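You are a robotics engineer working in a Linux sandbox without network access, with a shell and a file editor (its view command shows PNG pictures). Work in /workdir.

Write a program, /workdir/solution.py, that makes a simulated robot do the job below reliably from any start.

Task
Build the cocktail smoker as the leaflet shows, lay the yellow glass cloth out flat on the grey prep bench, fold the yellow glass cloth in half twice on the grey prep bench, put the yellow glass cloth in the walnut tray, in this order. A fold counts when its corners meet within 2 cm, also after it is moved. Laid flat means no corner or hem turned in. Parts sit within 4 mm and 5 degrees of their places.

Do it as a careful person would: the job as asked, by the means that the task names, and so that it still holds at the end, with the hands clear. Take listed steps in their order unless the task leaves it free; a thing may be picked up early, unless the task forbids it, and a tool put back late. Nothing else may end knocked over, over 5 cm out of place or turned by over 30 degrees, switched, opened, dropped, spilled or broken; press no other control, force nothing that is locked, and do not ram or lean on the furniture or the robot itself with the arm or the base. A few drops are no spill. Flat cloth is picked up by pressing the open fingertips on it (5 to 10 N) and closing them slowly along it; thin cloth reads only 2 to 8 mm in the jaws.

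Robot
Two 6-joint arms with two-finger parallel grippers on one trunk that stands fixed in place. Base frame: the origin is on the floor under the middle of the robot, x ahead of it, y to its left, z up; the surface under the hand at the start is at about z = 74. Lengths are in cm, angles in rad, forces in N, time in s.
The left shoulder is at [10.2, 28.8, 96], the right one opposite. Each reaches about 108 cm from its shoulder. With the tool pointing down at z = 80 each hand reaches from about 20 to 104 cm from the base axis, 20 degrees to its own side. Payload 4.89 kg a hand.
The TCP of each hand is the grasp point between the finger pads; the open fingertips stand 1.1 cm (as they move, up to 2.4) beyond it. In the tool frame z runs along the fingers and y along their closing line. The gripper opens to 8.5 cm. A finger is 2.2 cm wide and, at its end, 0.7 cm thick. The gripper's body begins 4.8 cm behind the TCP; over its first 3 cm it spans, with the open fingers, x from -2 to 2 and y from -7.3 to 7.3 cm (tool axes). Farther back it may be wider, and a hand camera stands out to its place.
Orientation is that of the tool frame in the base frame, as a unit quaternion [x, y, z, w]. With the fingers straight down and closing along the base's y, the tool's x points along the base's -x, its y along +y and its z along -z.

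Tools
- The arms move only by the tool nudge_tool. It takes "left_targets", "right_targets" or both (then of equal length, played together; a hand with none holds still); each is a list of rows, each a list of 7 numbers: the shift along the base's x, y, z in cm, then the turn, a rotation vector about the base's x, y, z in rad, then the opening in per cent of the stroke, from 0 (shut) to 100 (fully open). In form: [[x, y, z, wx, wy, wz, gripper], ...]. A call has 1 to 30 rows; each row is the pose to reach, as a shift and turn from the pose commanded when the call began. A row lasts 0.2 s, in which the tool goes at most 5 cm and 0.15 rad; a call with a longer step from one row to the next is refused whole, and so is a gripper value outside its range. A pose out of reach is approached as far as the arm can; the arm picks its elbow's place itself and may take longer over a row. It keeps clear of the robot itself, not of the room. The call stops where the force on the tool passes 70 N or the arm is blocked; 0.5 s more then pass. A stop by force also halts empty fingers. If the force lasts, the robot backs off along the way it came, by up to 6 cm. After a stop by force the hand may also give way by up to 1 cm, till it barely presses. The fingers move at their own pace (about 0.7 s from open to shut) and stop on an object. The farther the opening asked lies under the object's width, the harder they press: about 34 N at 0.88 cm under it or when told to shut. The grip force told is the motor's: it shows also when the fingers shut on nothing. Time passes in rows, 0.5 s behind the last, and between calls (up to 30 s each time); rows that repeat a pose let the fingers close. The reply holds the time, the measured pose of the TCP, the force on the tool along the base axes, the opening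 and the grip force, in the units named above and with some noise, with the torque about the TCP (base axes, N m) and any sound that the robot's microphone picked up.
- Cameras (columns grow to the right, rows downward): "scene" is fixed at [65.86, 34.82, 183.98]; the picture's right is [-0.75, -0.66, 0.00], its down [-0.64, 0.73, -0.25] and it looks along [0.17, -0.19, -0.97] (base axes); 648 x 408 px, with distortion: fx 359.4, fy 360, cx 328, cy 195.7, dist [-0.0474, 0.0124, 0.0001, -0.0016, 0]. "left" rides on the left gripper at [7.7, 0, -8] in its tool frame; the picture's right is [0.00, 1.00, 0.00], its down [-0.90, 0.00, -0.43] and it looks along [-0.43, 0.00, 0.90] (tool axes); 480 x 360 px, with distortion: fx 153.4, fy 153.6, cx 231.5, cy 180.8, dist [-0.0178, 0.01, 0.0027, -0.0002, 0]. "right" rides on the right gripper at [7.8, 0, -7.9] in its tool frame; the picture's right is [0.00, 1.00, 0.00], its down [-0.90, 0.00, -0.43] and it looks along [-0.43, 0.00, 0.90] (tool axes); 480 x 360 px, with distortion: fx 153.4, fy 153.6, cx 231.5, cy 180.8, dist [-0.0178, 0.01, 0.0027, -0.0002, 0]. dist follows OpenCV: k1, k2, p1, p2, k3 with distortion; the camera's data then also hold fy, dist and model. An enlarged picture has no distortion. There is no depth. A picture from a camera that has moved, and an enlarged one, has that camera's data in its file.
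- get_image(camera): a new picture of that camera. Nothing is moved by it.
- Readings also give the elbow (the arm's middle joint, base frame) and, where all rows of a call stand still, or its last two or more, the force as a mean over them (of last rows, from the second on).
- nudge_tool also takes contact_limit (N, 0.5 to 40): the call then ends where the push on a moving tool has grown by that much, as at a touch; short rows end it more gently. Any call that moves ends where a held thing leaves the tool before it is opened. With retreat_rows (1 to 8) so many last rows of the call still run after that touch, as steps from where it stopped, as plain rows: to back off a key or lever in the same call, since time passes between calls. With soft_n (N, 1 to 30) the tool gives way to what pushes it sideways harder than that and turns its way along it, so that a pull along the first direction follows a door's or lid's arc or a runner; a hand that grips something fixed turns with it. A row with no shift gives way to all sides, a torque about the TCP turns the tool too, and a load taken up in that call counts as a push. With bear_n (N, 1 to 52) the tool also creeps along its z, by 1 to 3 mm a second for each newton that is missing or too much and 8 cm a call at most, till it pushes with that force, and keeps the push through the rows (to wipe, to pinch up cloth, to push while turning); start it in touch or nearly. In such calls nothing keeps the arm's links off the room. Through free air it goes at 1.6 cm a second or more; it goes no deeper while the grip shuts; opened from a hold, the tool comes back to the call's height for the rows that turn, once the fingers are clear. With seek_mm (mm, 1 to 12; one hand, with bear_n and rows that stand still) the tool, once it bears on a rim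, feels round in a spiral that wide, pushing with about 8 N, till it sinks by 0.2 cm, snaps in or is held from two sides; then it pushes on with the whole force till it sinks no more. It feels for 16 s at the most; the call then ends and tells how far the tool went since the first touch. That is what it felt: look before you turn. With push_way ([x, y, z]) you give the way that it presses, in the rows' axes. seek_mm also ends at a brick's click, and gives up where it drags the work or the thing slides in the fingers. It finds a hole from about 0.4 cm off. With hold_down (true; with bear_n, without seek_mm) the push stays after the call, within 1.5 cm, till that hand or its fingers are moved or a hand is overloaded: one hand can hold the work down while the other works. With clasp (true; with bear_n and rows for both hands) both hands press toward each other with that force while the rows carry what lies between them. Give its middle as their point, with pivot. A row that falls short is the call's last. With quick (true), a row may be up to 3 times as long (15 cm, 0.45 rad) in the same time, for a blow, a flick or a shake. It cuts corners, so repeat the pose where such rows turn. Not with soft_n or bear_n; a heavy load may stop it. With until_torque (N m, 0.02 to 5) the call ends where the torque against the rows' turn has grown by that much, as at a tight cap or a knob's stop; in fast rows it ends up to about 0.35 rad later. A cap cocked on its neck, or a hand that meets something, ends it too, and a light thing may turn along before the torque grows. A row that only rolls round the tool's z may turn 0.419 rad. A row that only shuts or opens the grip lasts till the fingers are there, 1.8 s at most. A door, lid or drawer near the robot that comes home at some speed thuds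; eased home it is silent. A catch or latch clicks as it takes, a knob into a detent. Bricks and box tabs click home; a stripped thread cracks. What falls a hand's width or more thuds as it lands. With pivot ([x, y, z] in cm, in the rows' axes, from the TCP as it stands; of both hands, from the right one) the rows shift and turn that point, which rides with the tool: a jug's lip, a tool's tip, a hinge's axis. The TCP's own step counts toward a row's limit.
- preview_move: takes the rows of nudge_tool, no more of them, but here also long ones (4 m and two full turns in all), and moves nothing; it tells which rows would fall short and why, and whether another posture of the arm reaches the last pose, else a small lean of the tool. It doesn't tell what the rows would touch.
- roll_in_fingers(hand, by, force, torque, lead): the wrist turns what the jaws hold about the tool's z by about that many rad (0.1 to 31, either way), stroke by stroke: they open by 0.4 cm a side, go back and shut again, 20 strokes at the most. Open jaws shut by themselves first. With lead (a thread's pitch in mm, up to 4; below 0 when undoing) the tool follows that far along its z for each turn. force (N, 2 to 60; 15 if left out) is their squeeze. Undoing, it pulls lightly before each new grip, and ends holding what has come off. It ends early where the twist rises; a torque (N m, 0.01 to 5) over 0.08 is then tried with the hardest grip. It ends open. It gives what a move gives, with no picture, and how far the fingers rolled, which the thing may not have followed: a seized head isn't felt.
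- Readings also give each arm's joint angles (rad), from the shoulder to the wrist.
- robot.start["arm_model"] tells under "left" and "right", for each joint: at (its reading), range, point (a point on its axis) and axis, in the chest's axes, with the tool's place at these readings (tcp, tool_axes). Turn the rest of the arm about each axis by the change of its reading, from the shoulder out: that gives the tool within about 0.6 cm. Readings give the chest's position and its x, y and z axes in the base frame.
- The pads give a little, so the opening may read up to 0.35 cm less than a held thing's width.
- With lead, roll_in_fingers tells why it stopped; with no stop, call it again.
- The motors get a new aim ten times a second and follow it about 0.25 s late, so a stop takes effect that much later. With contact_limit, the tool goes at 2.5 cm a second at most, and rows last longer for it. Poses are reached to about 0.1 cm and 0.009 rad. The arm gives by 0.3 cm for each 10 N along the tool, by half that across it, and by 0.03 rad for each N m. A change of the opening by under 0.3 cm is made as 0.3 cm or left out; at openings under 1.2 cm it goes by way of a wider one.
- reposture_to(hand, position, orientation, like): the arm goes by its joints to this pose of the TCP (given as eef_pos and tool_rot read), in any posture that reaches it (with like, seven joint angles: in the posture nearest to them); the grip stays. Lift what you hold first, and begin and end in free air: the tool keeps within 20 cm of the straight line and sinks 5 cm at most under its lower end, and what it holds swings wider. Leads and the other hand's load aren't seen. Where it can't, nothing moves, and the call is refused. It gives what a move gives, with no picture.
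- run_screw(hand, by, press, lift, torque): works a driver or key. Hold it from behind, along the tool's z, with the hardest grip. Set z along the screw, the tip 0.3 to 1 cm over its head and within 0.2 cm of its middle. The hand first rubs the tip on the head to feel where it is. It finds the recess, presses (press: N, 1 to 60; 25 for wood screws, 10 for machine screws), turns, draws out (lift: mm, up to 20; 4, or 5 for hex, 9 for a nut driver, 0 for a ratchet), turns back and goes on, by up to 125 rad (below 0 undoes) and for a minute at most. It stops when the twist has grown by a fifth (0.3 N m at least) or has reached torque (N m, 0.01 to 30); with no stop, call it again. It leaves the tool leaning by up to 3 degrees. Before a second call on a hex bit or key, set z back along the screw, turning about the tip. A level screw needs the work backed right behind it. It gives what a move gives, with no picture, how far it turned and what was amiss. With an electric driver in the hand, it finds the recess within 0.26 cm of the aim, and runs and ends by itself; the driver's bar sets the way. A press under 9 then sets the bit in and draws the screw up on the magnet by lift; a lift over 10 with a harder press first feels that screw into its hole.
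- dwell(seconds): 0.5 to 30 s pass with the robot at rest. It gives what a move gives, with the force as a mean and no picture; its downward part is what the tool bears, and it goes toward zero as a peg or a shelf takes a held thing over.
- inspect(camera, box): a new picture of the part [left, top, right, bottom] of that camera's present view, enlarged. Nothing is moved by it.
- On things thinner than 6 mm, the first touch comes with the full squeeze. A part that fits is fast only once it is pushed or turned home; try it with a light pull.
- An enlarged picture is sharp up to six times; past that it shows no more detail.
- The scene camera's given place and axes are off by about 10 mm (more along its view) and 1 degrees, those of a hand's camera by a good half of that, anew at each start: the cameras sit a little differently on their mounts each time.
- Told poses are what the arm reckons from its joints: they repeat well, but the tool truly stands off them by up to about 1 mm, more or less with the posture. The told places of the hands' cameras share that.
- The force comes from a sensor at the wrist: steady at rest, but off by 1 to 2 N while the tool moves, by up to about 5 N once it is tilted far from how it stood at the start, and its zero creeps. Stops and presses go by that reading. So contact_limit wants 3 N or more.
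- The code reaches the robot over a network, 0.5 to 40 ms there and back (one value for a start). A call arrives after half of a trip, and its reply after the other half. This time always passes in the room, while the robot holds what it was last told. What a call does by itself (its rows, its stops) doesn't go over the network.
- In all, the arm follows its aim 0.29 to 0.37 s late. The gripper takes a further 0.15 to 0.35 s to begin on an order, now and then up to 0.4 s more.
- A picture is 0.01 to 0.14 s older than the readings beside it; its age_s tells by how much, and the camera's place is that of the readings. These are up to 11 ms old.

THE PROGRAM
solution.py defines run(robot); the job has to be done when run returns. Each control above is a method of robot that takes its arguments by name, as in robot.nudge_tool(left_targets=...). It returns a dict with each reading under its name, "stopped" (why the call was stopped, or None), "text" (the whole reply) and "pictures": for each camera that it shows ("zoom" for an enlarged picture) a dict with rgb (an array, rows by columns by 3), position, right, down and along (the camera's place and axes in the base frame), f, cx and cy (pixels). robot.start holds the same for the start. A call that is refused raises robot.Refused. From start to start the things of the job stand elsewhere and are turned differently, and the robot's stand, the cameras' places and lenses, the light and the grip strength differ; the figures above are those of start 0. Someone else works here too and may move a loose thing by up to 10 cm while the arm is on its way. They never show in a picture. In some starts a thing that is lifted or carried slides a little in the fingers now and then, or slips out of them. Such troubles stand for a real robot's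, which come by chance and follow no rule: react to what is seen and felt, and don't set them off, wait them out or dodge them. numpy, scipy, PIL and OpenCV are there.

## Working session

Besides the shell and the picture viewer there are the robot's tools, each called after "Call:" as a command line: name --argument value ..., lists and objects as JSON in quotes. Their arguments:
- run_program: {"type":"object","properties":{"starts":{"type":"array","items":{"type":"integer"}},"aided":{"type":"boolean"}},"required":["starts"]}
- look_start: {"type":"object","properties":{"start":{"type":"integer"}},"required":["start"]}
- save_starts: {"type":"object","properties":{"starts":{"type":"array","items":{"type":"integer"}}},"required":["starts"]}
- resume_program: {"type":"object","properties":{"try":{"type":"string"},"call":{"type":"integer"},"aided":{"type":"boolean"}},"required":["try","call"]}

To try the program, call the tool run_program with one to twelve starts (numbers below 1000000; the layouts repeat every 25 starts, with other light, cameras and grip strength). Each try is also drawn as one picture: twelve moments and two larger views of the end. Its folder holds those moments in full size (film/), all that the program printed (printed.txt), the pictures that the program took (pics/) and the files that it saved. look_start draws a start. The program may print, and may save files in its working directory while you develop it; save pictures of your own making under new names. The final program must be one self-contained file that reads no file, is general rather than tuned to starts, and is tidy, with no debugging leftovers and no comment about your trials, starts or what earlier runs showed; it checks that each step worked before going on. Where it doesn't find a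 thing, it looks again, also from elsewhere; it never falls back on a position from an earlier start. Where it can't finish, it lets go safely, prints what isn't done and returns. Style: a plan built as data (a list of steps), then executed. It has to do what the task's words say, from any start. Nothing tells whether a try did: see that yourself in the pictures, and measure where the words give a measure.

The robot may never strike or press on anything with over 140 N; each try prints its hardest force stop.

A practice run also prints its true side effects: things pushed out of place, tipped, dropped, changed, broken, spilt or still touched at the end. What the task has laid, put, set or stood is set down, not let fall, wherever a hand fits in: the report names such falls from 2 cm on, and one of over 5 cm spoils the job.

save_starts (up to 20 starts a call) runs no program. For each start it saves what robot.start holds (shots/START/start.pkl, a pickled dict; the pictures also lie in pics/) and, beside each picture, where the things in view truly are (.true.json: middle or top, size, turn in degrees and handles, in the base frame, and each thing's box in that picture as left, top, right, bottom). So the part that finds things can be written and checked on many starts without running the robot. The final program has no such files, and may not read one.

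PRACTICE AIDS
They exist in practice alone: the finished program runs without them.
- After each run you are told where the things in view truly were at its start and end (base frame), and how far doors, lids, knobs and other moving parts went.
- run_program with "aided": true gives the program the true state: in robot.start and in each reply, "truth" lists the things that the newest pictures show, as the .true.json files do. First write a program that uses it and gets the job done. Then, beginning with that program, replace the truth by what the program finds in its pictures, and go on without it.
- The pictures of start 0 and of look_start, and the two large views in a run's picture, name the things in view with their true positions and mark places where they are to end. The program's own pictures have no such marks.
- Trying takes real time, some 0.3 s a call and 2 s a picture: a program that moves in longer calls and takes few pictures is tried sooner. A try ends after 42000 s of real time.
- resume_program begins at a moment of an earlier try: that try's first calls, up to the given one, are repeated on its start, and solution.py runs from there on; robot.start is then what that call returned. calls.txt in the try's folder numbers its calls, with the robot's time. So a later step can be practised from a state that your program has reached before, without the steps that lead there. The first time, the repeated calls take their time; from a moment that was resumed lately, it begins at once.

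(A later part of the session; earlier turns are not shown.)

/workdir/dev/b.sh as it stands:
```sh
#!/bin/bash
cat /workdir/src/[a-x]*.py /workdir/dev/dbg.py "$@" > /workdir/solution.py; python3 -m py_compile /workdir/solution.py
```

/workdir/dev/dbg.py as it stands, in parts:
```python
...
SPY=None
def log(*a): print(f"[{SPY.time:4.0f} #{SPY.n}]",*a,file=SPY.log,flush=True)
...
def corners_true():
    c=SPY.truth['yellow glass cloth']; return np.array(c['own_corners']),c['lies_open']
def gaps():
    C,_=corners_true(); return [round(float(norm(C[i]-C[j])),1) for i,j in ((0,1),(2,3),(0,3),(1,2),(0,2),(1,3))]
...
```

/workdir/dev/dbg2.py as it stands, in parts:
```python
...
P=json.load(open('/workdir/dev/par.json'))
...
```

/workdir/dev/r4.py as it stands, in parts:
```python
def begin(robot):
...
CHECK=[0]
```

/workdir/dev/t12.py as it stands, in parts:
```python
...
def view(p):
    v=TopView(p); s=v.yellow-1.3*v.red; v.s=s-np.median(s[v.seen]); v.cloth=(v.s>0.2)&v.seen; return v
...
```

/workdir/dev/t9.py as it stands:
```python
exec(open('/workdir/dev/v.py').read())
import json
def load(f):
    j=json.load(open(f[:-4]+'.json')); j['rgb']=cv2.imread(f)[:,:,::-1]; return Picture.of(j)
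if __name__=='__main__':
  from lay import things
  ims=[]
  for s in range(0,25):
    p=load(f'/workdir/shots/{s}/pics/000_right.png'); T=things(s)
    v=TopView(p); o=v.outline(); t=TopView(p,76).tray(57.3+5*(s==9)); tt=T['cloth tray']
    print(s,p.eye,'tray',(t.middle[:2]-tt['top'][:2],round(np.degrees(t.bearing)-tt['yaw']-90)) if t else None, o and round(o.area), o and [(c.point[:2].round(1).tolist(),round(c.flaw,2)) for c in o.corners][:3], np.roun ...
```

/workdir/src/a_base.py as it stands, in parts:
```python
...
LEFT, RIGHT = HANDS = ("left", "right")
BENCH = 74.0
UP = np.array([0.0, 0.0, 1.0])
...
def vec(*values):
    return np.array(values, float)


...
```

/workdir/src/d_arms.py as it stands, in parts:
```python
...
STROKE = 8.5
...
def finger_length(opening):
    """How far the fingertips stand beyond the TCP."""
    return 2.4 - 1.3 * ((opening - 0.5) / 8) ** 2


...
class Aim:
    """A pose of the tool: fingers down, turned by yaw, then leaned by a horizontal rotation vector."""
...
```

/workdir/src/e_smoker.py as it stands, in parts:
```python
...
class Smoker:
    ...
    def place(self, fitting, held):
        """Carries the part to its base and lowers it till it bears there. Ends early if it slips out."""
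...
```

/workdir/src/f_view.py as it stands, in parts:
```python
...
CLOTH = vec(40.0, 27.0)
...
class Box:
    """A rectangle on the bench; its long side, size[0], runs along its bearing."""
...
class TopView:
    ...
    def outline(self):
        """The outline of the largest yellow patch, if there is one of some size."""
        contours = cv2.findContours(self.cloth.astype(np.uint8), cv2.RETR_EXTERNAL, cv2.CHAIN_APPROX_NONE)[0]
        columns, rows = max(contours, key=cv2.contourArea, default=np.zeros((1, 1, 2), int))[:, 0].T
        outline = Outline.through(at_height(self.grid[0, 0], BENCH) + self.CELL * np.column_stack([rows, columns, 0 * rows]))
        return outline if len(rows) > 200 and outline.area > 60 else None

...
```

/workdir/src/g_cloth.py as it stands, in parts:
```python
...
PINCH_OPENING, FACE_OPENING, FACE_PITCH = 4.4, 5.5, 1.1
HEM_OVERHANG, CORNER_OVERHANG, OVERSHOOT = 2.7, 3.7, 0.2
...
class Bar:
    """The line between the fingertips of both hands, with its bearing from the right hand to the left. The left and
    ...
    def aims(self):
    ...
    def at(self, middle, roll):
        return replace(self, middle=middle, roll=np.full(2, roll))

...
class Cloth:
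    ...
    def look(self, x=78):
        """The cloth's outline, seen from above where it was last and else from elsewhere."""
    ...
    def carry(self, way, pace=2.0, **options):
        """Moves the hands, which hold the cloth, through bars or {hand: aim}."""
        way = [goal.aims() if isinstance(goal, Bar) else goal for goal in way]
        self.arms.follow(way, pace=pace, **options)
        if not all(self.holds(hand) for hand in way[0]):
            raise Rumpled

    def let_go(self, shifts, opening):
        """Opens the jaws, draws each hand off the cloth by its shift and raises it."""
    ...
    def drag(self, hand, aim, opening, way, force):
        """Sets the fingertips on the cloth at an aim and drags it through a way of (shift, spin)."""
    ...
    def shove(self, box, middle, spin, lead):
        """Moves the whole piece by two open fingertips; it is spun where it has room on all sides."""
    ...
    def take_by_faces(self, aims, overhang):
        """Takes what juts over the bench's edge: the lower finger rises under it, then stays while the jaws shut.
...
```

View /workdir/view/a.png

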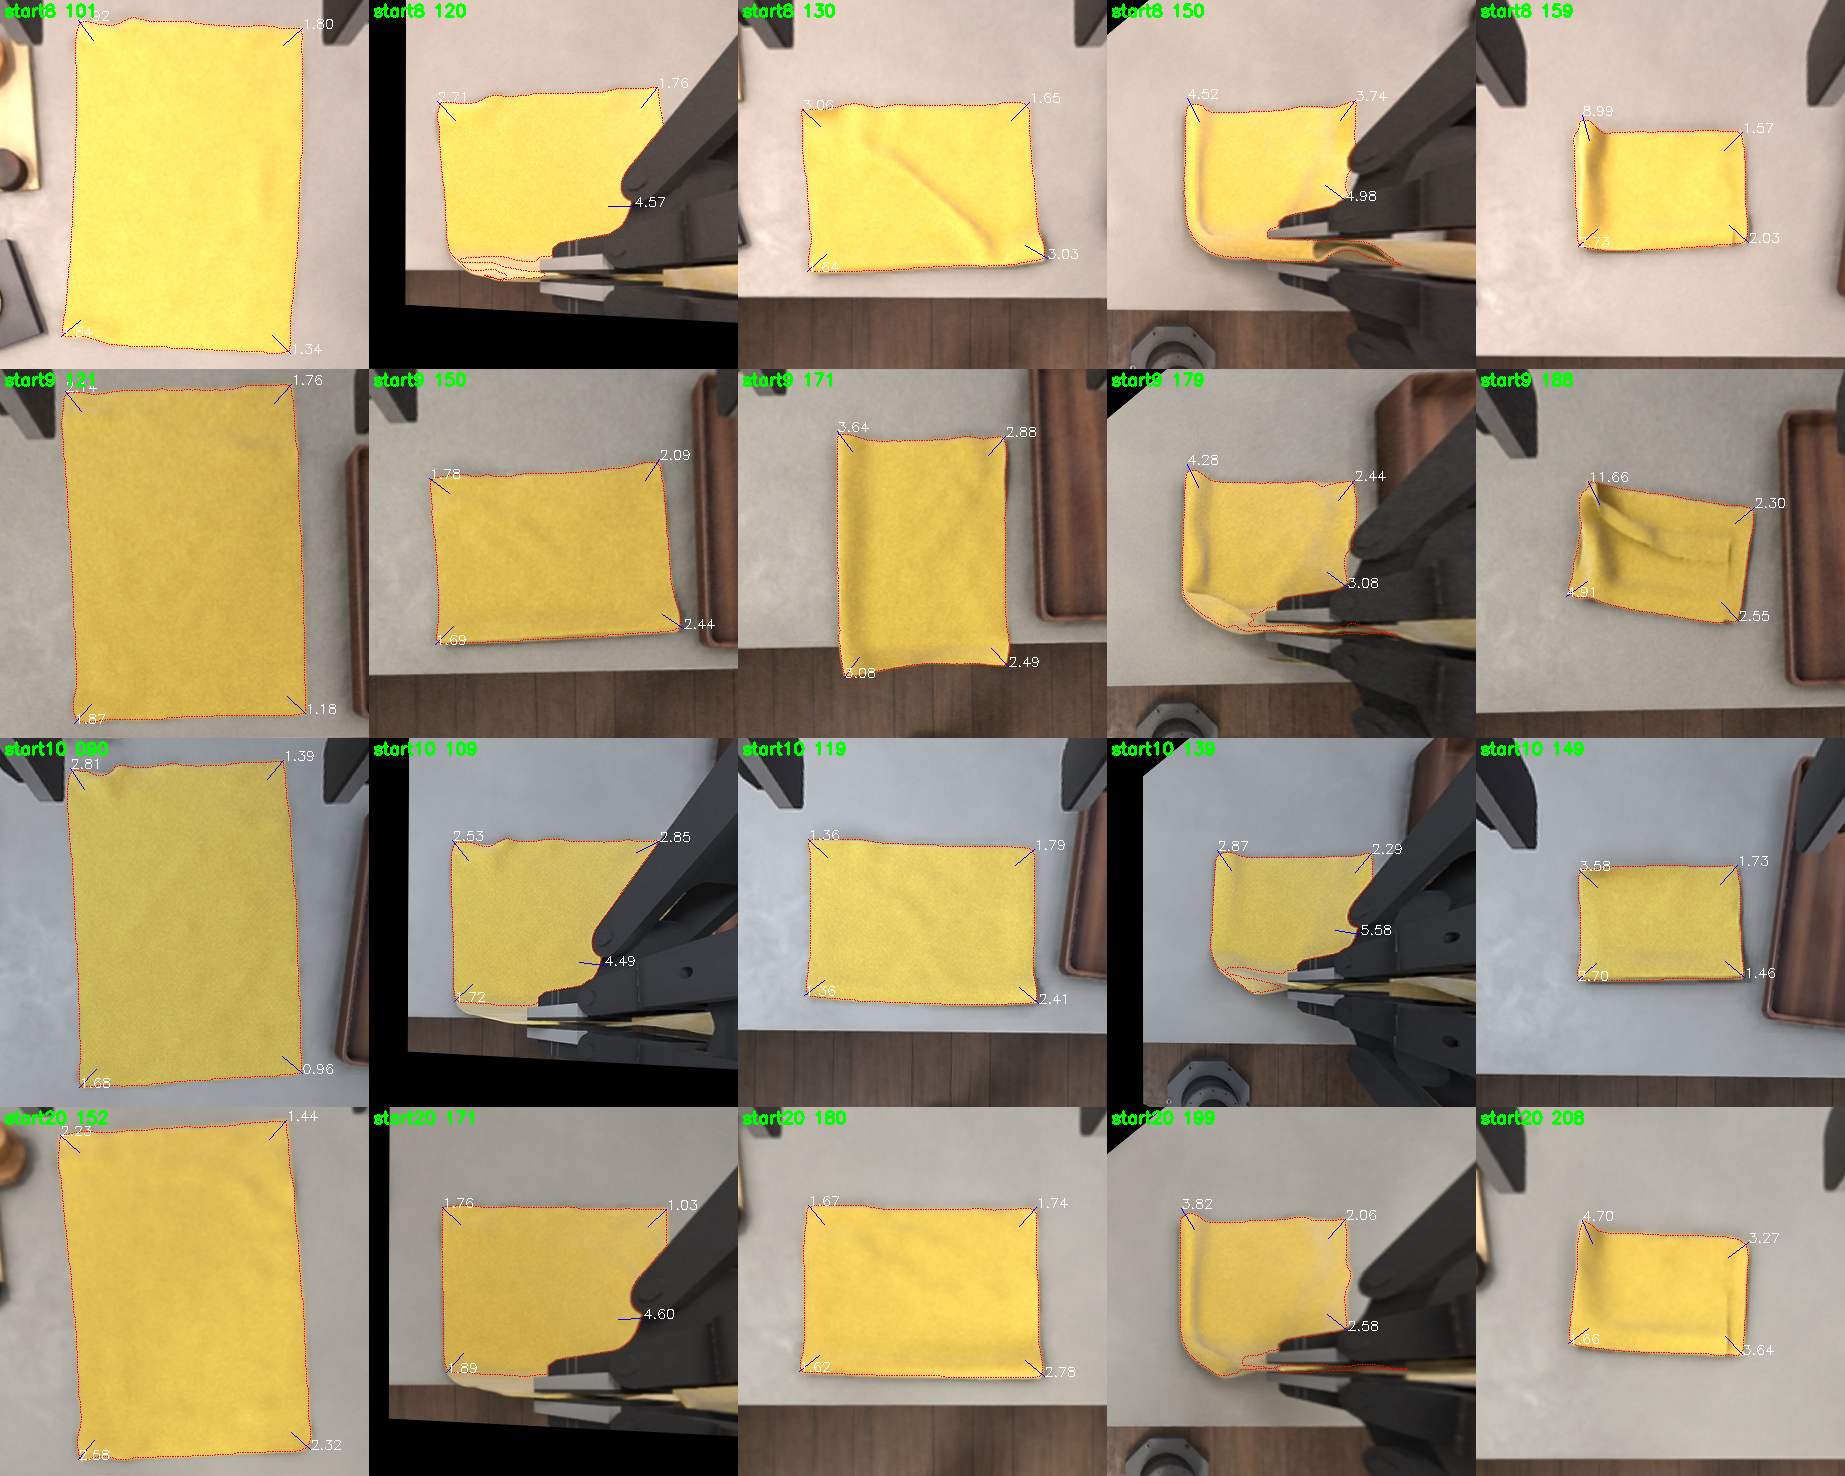

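```bash
cd /workdir && cat > dev/r12.py <<'EOF'
def iron(self):
    box=self.view.outline.box
    goal = Box(vec(self.edge - HEM_OVERHANG + CLOTH[0] / 2, self.place.middle[1], BENCH), 0, CLOTH)
    for _ in range(3):
        near=box.corners[[1,2]]
        miss=goal.corners[[1,2]].mean(0)-near.mean(0)
        if abs(box.bearing)<0.07 and abs(miss[0])<0.6 and abs(miss[1])<2.5: break
        self.shove(box,goal.middle+(box.size[0]-CLOTH[0])/2*vec(1,0,0),-box.bearing,box.size[0]/2-6)
        box=self.look(self.edge+10).box
    corners=box.corners[[1,2]]
    bar = Bar(vec(self.edge - 0.1, corners[:, 1].mean(), BENCH + 0.1), np.pi / 2, np.ptp(corners[:, 1]) - 5,
                      vec(-np.pi, 0), vec(-.1,.1), np.full(2, FACE_PITCH))
    if not self.take_by_faces(bar.aims(), HEM_OVERHANG): raise Rumpled
    y=self.place.middle[1]
    way=[bar.at(bar.middle+2.5*UP,1.0)]+[bar.at(vec(self.edge+a,y,BENCH+h),r) for a,h,r in ((5,20,.5),(3,41,.2),(-6,41,0))]
    self.carry(way,pace=3); SPY.get_image(camera='scene'); log('hang',corners_true())
    self.carry([bar.at(vec(self.edge+a,y,BENCH+h),r) for a,h,r in ((-6,6,0),(4,3,-.3),(24,1.7,-.45))],pace=3)
    self.let_go({hand: vec(1,0,0) for hand in HANDS}, 2.5)
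    o=self.look()
    self.drag(LEFT,Aim(vec(self.edge+19,y,BENCH+finger_length(STROKE))),STROKE,[(vec(15,0,0),0)],4)
    o=self.look(); log('IRONED',round(o.area),self.view.is_whole,gaps())
def run(robot):
    try:
        cloth=begin(robot); CHECK[0]=1
        cloth.look()
        for i in range(P.get('n',1)): iron(cloth)
    except Exception as e: print('TROUBLE',repr(e)); log(traceback.format_exc())
EOF
dev/b.sh dev/r4.py dev/dbg2.py dev/r12.py; for s in 1 2 5; do grep -n -E "^0?6[2-8]" runs/049_start$s/calls.txt | cut -c1-120; done; sed -n 50,60p runs/049_start2/calls.txt | cut -c1-150
```

```text
62:62 135.6 s nudge_tool
63:63 140.1 s nudge_tool
64:64 141.4 s nudge_tool
65:65 142.9 s nudge_tool
66:66 145.0 s nudge_tool
67:67 146.3 s nudge_tool
68:68 148.0 s nudge_tool
62:62 134.1 s nudge_tool
63:63 138.4 s nudge_tool
64:64 139.7 s nudge_tool
65:65 141.1 s nudge_tool
66:66 143.0 s nudge_tool
67:67 144.3 s nudge_tool
68:68 145.9 s nudge_tool
62:62 143.8 s nudge_tool
63:63 149.5 s nudge_tool
64:64 150.8 s nudge_tool
65:65 152.2 s nudge_tool
66:66 153.9 s nudge_tool
67:67 155.2 s nudge_tool
68:68 159.9 s nudge_tool
50 110.8 s nudge_tool
51 115.7 s nudge_tool
52 115.7 s inspect
53 117.4 s nudge_tool
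54 121.3 s nudge_tool
55 122.5 s nudge_tool
56 124.0 s nudge_tool
57 126.1 s nudge_tool
58 127.4 s nudge_tool
59 129.0 s nudge_tool
60 132.3 s nudge_tool
```

```bash
cd /workdir && for s in 1 2 5; do grep -E "SPREAD" runs/049_start$s/log.txt | head -1; sed -n 44,54p runs/049_start$s/calls.txt | tr '\n' ';'; echo; done
```

```text
[ 106 #31] SPREAD
44 97.3 s nudge_tool;45 99.2 s nudge_tool;46 101.2 s nudge_tool;47 103.7 s nudge_tool;48 105.0 s nudge_tool;49 106.3 s nudge_tool;50 111.4 s nudge_tool;51 116.1 s nudge_tool;52 116.2 s inspect;53 117.9 s nudge_tool;54 122.2 s nudge_tool;
[ 106 #31] SPREAD
44 96.8 s nudge_tool;45 98.7 s nudge_tool;46 100.7 s nudge_tool;47 103.2 s nudge_tool;48 104.4 s nudge_tool;49 105.7 s nudge_tool;50 110.8 s nudge_tool;51 115.7 s nudge_tool;52 115.7 s inspect;53 117.4 s nudge_tool;54 121.3 s nudge_tool;
[ 108 #31] SPREAD
44 98.4 s nudge_tool;45 100.3 s nudge_tool;46 102.4 s nudge_tool;47 104.9 s nudge_tool;48 106.2 s nudge_tool;49 107.5 s nudge_tool;50 112.7 s nudge_tool;51 117.0 s nudge_tool;52 117.0 s inspect;53 120.4 s nudge_tool;54 126.1 s nudge_tool;
```

Call:
resume_program --try "runs/049_start2" --call 51 --aided true

```text
start 2: the program ran to its end; ended at 198 s after 38 calls; force stops 0; side effects: none; picture: runs/050_start2/film.png
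truly, at the start (base frame, cm): serving slate middle [64.6, 37.2, 75.1], turned -105.0 degrees; small rocks glass middle [96.2, 48.8, 78.3], turned -103.0 degrees; oak smoker top middle [88.6, 38.9, 77.0], turned 175.0 degrees; steel burner cup middle [81.3, 53.7, 76.2], turned 76.0 degrees; dark smoker lid middle [80.4, 35.3, 75.9], turned -79.0 degrees; yellow glass cloth middle [81.9, 8.7, 76.0], its own corners [[84.1, 0.0, 74.1], [72.7, 7.8, 74.4], [70.1, 4.4, 74.4], [95.0, 12.1, 74.1]], 34% lying open; grey prep bench top [96.8, 12.3, 74.0], turned -90.0 degrees; cloth tray top [79.3, -30.8, 74.6], turned -90.0 degrees; smoker board middle [84.8, 44.1, 74.4], turned -95.0 degrees; walnut tray middle [79.3, -30.8, 75.3], turned -90.0 degrees
truly, at the end (base frame, cm): serving slate middle [64.6, 37.2, 75.1], turned -105.0 degrees; small rocks glass middle [96.2, 48.8, 78.3], turned -103.0 degrees; oak smoker top middle [88.6, 38.9, 77.0], turned 175.0 degrees; steel burner cup middle [81.3, 53.7, 76.2], turned 76.0 degrees; dark smoker lid middle [80.4, 35.3, 75.9], turned -79.0 degrees; yellow glass cloth middle [78.1, 9.5, 74.1], its own corners [[58.4, -4.6, 74.1], [98.0, -3.7, 74.2], [97.4, 23.9, 74.1], [59.2, 22.0, 75.9]], 100% lying open; grey prep bench top [96.8, 12.3, 74.0], turned -90.0 degrees; cloth tray top [79.3, -30.8, 74.6], turned -90.0 degrees; small white bowl middle [65.3, -52.2, 75.4], turned 180.0 degrees; walnut tray middle [79.3, -30.8, 75.3], turned -90.0 degrees; cedar block middle [78.3, -59.2, 78.9], turned -90.0 degrees
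```

Call:
resume_program --try "runs/049_start1" --call 51 --aided true

```text
start 1: the program ran to its end; ended at 200 s after 38 calls; force stops 0; side effects: none; picture: runs/051_start1/film.png
truly, at the start (base frame, cm): serving slate middle [66.4, 44.3, 75.1], turned 167.0 degrees; small rocks glass middle [85.7, 58.8, 77.8], turned 95.0 degrees; oak smoker top middle [90.9, 35.4, 77.0], turned -159.0 degrees; steel burner cup middle [80.4, 49.0, 76.2], turned -144.0 degrees; dark smoker lid middle [80.7, 42.1, 75.9], turned 68.0 degrees; yellow glass cloth middle [81.9, 8.7, 76.0], its own corners [[84.1, 0.0, 74.1], [72.7, 7.8, 74.4], [70.1, 4.4, 74.4], [95.0, 12.1, 74.1]], 34% lying open; grey prep bench top [96.8, 12.3, 74.0], turned -90.0 degrees; cloth tray top [76.2, -19.1, 74.6], turned -80.0 degrees; walnut tray middle [76.2, -19.1, 75.3], turned -80.0 degrees
truly, at the end (base frame, cm): serving slate middle [66.4, 44.3, 75.1], turned 167.0 degrees; small rocks glass middle [85.7, 58.8, 77.8], turned 95.0 degrees; oak smoker top middle [90.9, 35.4, 77.0], turned -159.0 degrees; steel burner cup middle [80.4, 49.0, 76.2], turned -144.0 degrees; dark smoker lid middle [80.7, 42.1, 75.9], turned 68.0 degrees; yellow glass cloth middle [77.9, 12.4, 74.1], its own corners [[58.2, -1.7, 74.1], [95.1, 1.5, 75.9], [96.5, 26.2, 75.5], [58.9, 25.7, 75.7]], 100% lying open; grey prep bench top [96.8, 12.3, 74.0], turned -90.0 degrees; cloth tray top [76.2, -19.1, 74.6], turned -80.0 degrees; small white bowl middle [65.3, -52.2, 75.4], turned 180.0 degrees; walnut tray middle [76.2, -19.1, 75.3], turned -80.0 degrees; cedar block middle [78.3, -59.2, 78.9], turned -90.0 degrees; smoker board middle [86.8, 44.8, 74.4], turned -90.0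 degrees
```

```bash
cd /workdir && for r in runs/050_* runs/051_*; do cat $r/log.txt | sed -E 's/\[\(.*\)\] TRUE/TRUE/' | cut -c1-220; done; HALF=25 python3 dev/tv.py 4 050_start2:-4,-3,-2,-1 051_start1:-4,-3,-2,-1
```

```text
[ 119 #2] look area 1027 box [79.49 10.39] 0.01 [39.19 27.94] TRUE ([[99.3, -2.9, 74.1], [59.9, -2.6, 74.1], [60.9, 24.3, 74.2], [94.3, 21.9, 74.1]], 0.96)
[ 119 #2] SHOVE [-5.74 -0.39] -0.01
[ 135 #10] look area 1043 box [74.32  9.95] -0.03 [39.43 27.93] TRUE ([[93.7, -4.0, 74.1], [54.7, -3.0, 72.8], [55.7, 24.3, 74.1], [90.7, 21.2, 74.1]], 0.97)
[ 153 #15] FACES True [0.25, 0.21] 
[ 157 #16] hang (array([[ 46.7,  -4.2,  78. ],
       [ 50.9,  -3.3, 117.4],
       [ 50.8,  23.7, 116.4],
       [ 45.6,  21.7,  79.1]]), 0.13)
[ 157 #16]    STACKGAP (2.1, 'left', 'cam')
[ 180 #23] look area 712 box [69.76  9.51] -1.54 [27.49 26.94] TRUE ([[57.4, -4.6, 61.7], [83.4, -3.7, 74.2], [82.6, 23.7, 74.1], [54.7, 21.7, 62.2]], 0.7)
[ 198 #31] look area 1076 box [78.    9.47] 0.02 [39.73 27.74] TRUE ([[58.4, -4.6, 74.1], [98.0, -3.7, 74.2], [97.4, 23.9, 74.1], [59.2, 22.0, 75.9]], 1.0)
[ 198 #31] IRONED 1076 True [39.6, 38.3, 26.7, 27.6, 48.3, 46.6]
[ 120 #2] look area 1023 box [78.9  12.05] 0.00 [39.3 28.2] TRUE ([[98.8, -1.4, 74.1], [62.7, 2.3, 74.1], [61.3, 25.8, 74.4], [97.0, 25.6, 74.1]], 0.95)
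[ 120 #2] SHOVE [-5.1  0.2] -0.0
[ 136 #10] look area 1044 box [74.36 12.06] -0.01 [39.68 27.88] TRUE ([[94.1, -1.8, 74.1], [58.0, 2.5, 74.1], [56.3, 26.1, 72.7], [93.4, 25.5, 74.1]], 0.99)
[ 154 #15] FACES True [1.16, 0.2] 
[ 159 #16] hang (array([[ 47.2,  -0.7,  77.1],
       [ 50.1,   2.2, 113.6],
       [ 50.8,  24.5, 114.7],
       [ 45.3,  26.2,  78.6]]), 0.12)
[ 182 #23] look area 706 box [69.79 12.4 ] -1.55 [27.42 26.9 ] TRUE ([[56.6, -1.8, 61.6], [80.4, 1.9, 75.8], [81.5, 26.0, 75.5], [55.5, 25.4, 61.6]], 0.68)
[ 200 #31] look area 1083 box [77.88 12.34] 0.01 [40.11 27.82] TRUE ([[58.2, -1.7, 74.1], [95.1, 1.5, 75.9], [96.5, 26.2, 75.5], [58.9, 25.7, 75.7]], 1.0)
[ 200 #31] IRONED 1083 True [37.1, 37.6, 27.5, 24.7, 47.4, 43.5]
```

View /workdir/view/a.png

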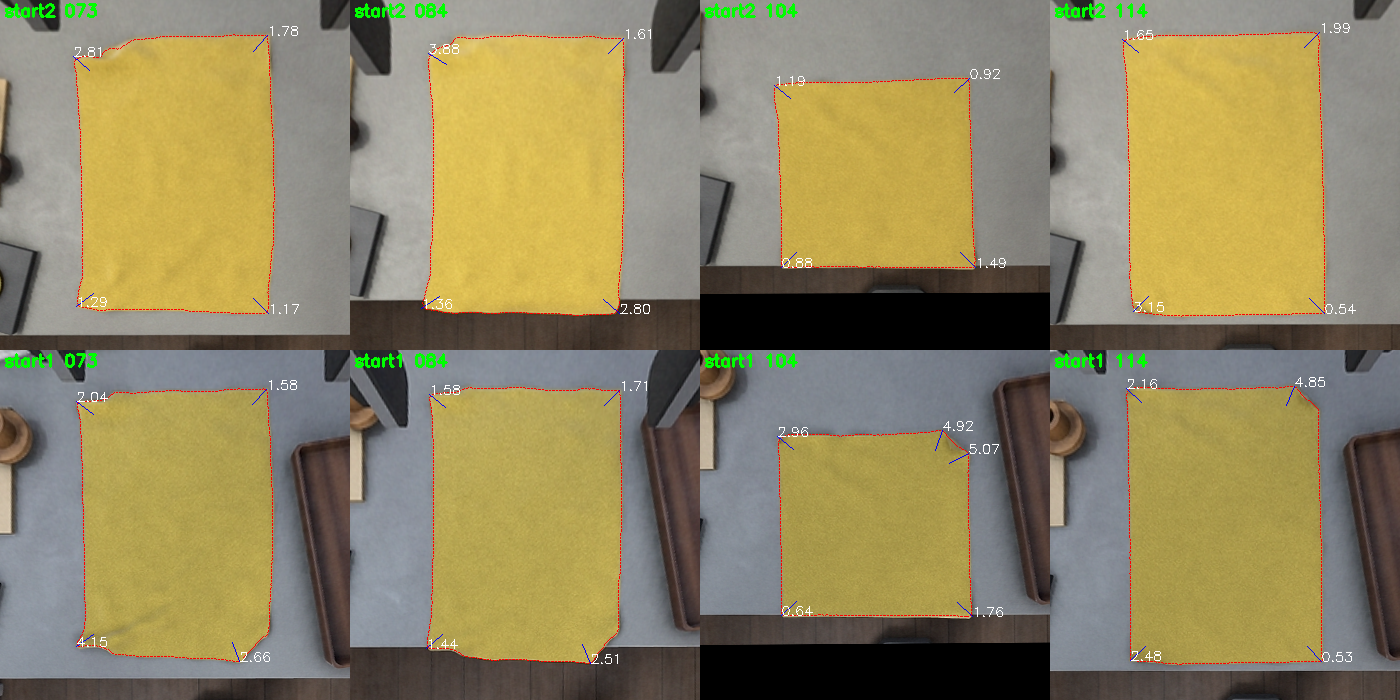

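```bash
cd /workdir && for s in 2 9 20; do echo == $s; grep -E "look|PINCH|SPREAD|RAISE" runs/049_start$s/log.txt | sed -E 's/box .*\] \[\(/[(/' | cut -c1-230 | awk -v s=$s '(s==2 && NR>13 && NR<40) || (s!=2 && NR>3 && NR<12)'; done; HALF=27 SC=0.95 python3 dev/tv.py 5 049_start2:9,10,11,12,13,14,15,16,17,18 049_start9:2,3,4,5 049_start20:2,3,4
```

```text
== 2
[ 234 #86] PINCH right 0.29 [63.87  3.05 79.12]
[ 242 #88] look area 579 [([91.2, -13.8], 1.5), ([90.4, -34.6], 3.3), ([83.4, -16.9], 4.1), ([71.6, -15.5], 11.9)] TRUE ([[91.5, -13.7, 74.1], [77.3, -19.4, 89.7], [72.7, -17.1, 74.1], [79.0, 7.7, 74.1]], 0.44)
[ 242 #88] RAISE take_corner Rumpled()
[ 242 #88] RAISE spread Rumpled()
[ 274 #99] look area 372 [([94.8, 17.2], 7.4), ([64.5, 9.0], 7.5), ([80.2, 0.0], 9.7)] TRUE ([[78.9, 6.5, 74.1], [64.8, 9.1, 74.1], [78.0, 9.2, 74.1], [88.6, 12.3, 74.9]], 0.34)
[ 293 #104] PINCH right 0.36 [66.46 10.91 79.09]
[ 301 #106] look area 477 [([92.0, -35.6], 4.1), ([71.0, -0.9], 4.7)] TRUE ([[74.9, -4.3, 74.1], [77.4, -19.3, 89.5], [80.3, -20.7, 77.6], [77.6, -1.9, 74.8]], 0.29)
[ 316 #110] PINCH left 0.29 [72.87 -2.86 78.91]
[ 346 #120] SPREAD
[ 355 #122] look area 607 [([90.6, -4.1], 1.5), ([101.6, 10.3], 5.1), ([61.7, 21.3], 5.7), ([94.5, 23.9], 5.9)] TRUE ([[90.6, -4.0, 74.1], [61.9, 20.4, 74.1], [78.5, 6.1, 74.1], [93.6, 11.9, 74.1]], 0.56)
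[ 374 #127] PINCH right 0.29 [89.63 -1.62 79.08]
[ 382 #129] look area 583 [([79.7, 8.5], 1.2), ([65.0, 1.1], 1.9), ([91.4, -35.2], 3.9)] TRUE ([[77.3, -19.3, 89.6], [64.9, 1.4, 74.3], [71.2, 3.5, 74.1], [75.7, -13.0, 74.1]], 0.39)
[ 397 #133] PINCH left 0.21 [78.17  6.   78.95]
[ 430 #143] SPREAD
[ 440 #145] look area 737 [([102.4, 13.1], 1.6), ([58.7, 23.7], 6.1), ([99.0, 23.5], 9.3)] TRUE ([[58.8, 23.6, 74.1], [93.4, 18.5, 74.1], [102.6, 13.3, 74.1], [67.4, -1.4, 74.1]], 0.69)
[ 459 #150] PINCH right 0.25 [60.38 20.58 78.68]
[ 469 #152] look area 413 [([84.4, 6.8], 1.4), ([91.5, -35.5], 5.6), ([72.4, 8.1], 5.9), ([84.4, -32.1], 6.3)] TRUE ([[78.3, -19.0, 88.4], [74.7, 1.1, 74.1], [84.5, 6.8, 74.1], [78.9, -15.9, 74.1]], 0.31)
[ 485 #156] PINCH left 0.25 [81.75  5.64 78.97]
[ 520 #167] SPREAD
[ 530 #169] look area 605 [([87.1, 3.7], 2.7), ([71.5, 2.9], 4.3), ([54.4, 24.1], 12.0)] TRUE ([[55.8, 23.6, 73.8], [86.9, 4.0, 75.5], [101.4, 24.0, 74.1], [71.3, 2.6, 74.1]], 0.58)
[ 544 #174] PINCH right 0.29 [85.76  5.96 78.98]
[ 552 #176] look area 354 [([81.3, -5.7], 3.1), ([89.0, -33.9], 3.2), ([65.9, -4.3], 4.1), ([75.1, -4.1], 8.3)] TRUE ([[74.4, -4.2, 74.1], [77.8, -20.7, 87.8], [81.3, -18.2, 74.1], [70.1, -12.6, 76.1]], 0.21)
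[ 564 #180] PINCH left 0.47 [79.75 -8.14 79.01]
[ 575 #183] RAISE spread Rumpled()
[ 598 #192] RAISE lay_flat Trouble("the cloth doesn't lie flat")
== 9
[  63 #17] look area 442 [([70.0, -1.9], 0.8), ([99.5, -36.7], 2.9), ([88.0, -2.1], 6.2), ([81.6, -18.9], 8.8)] TRUE ([[87.3, -7.7, 74.1], [84.6, -19.6, 90.5], [82.4, -19.3, 89.5], [69.9, -2.0, 74.1]], 0.25)
[  77 #21] PINCH left 0.27 [72.45 -3.08 78.91]
[ 109 #31] SPREAD
[ 119 #33] look area 566 [([66.6, 23.7], 2.6), ([94.1, -0.6], 3.8), ([102.5, 22.2], 6.4), ([71.8, 10.9], 13.7)] TRUE ([[93.5, -0.4, 75.2], [67.7, 19.8, 74.7], [66.6, 23.4, 74.3], [103.0, 21.9, 74.1]], 0.54)
[ 138 #38] PINCH right 0.36 [68.91 22.04 78.97]
[ 147 #40] look area 487 [([71.7, -1.2], 1.6), ([95.1, -34.7], 3.0), ([94.2, -1.9], 3.1), ([91.7, -22.5], 7.6)] TRUE ([[94.3, -2.3, 74.1], [84.9, -18.3, 74.7], [82.9, -19.6, 90.4], [71.6, -1.2, 74.1]], 0.34)
[ 157 #44] PINCH left 0.23 [73.91 -2.8  79.01]
[ 188 #54] SPREAD
== 20
[  61 #17] look area 439 [([67.6, -5.2], 0.8), ([95.9, -41.0], 3.2)] TRUE ([[78.6, -20.3, 74.1], [79.7, -23.3, 90.5], [76.3, -23.6, 91.7], [67.5, -5.1, 74.1]], 0.24)
[  75 #21] PINCH left 0.29 [69.45 -7.14 79.01]
[ 106 #31] SPREAD
[ 115 #33] look area 508 [([60.8, 20.5], 4.8), ([60.3, 16.4], 5.0), ([97.5, 18.1], 5.8), ([90.4, -1.8], 5.8)] TRUE ([[89.4, -1.4, 76.2], [62.7, 17.0, 75.4], [60.5, 19.7, 74.9], [97.8, 18.1, 74.1]], 0.48)
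[ 131 #38] PINCH right 0.25 [62.58 17.42 78.7 ]
[ 140 #40] look area 515 [([64.7, -6.7], 2.5), ([96.7, -41.6], 2.9), ([77.0, -1.4], 6.2)] TRUE ([[84.8, -11.1, 74.1], [80.0, -23.6, 91.8], [78.2, -22.8, 89.1], [64.8, -6.5, 74.2]], 0.32)
[ 154 #44] PINCH left 0.29 [66.81 -8.32 78.93]
[ 185 #54] SPREAD
```

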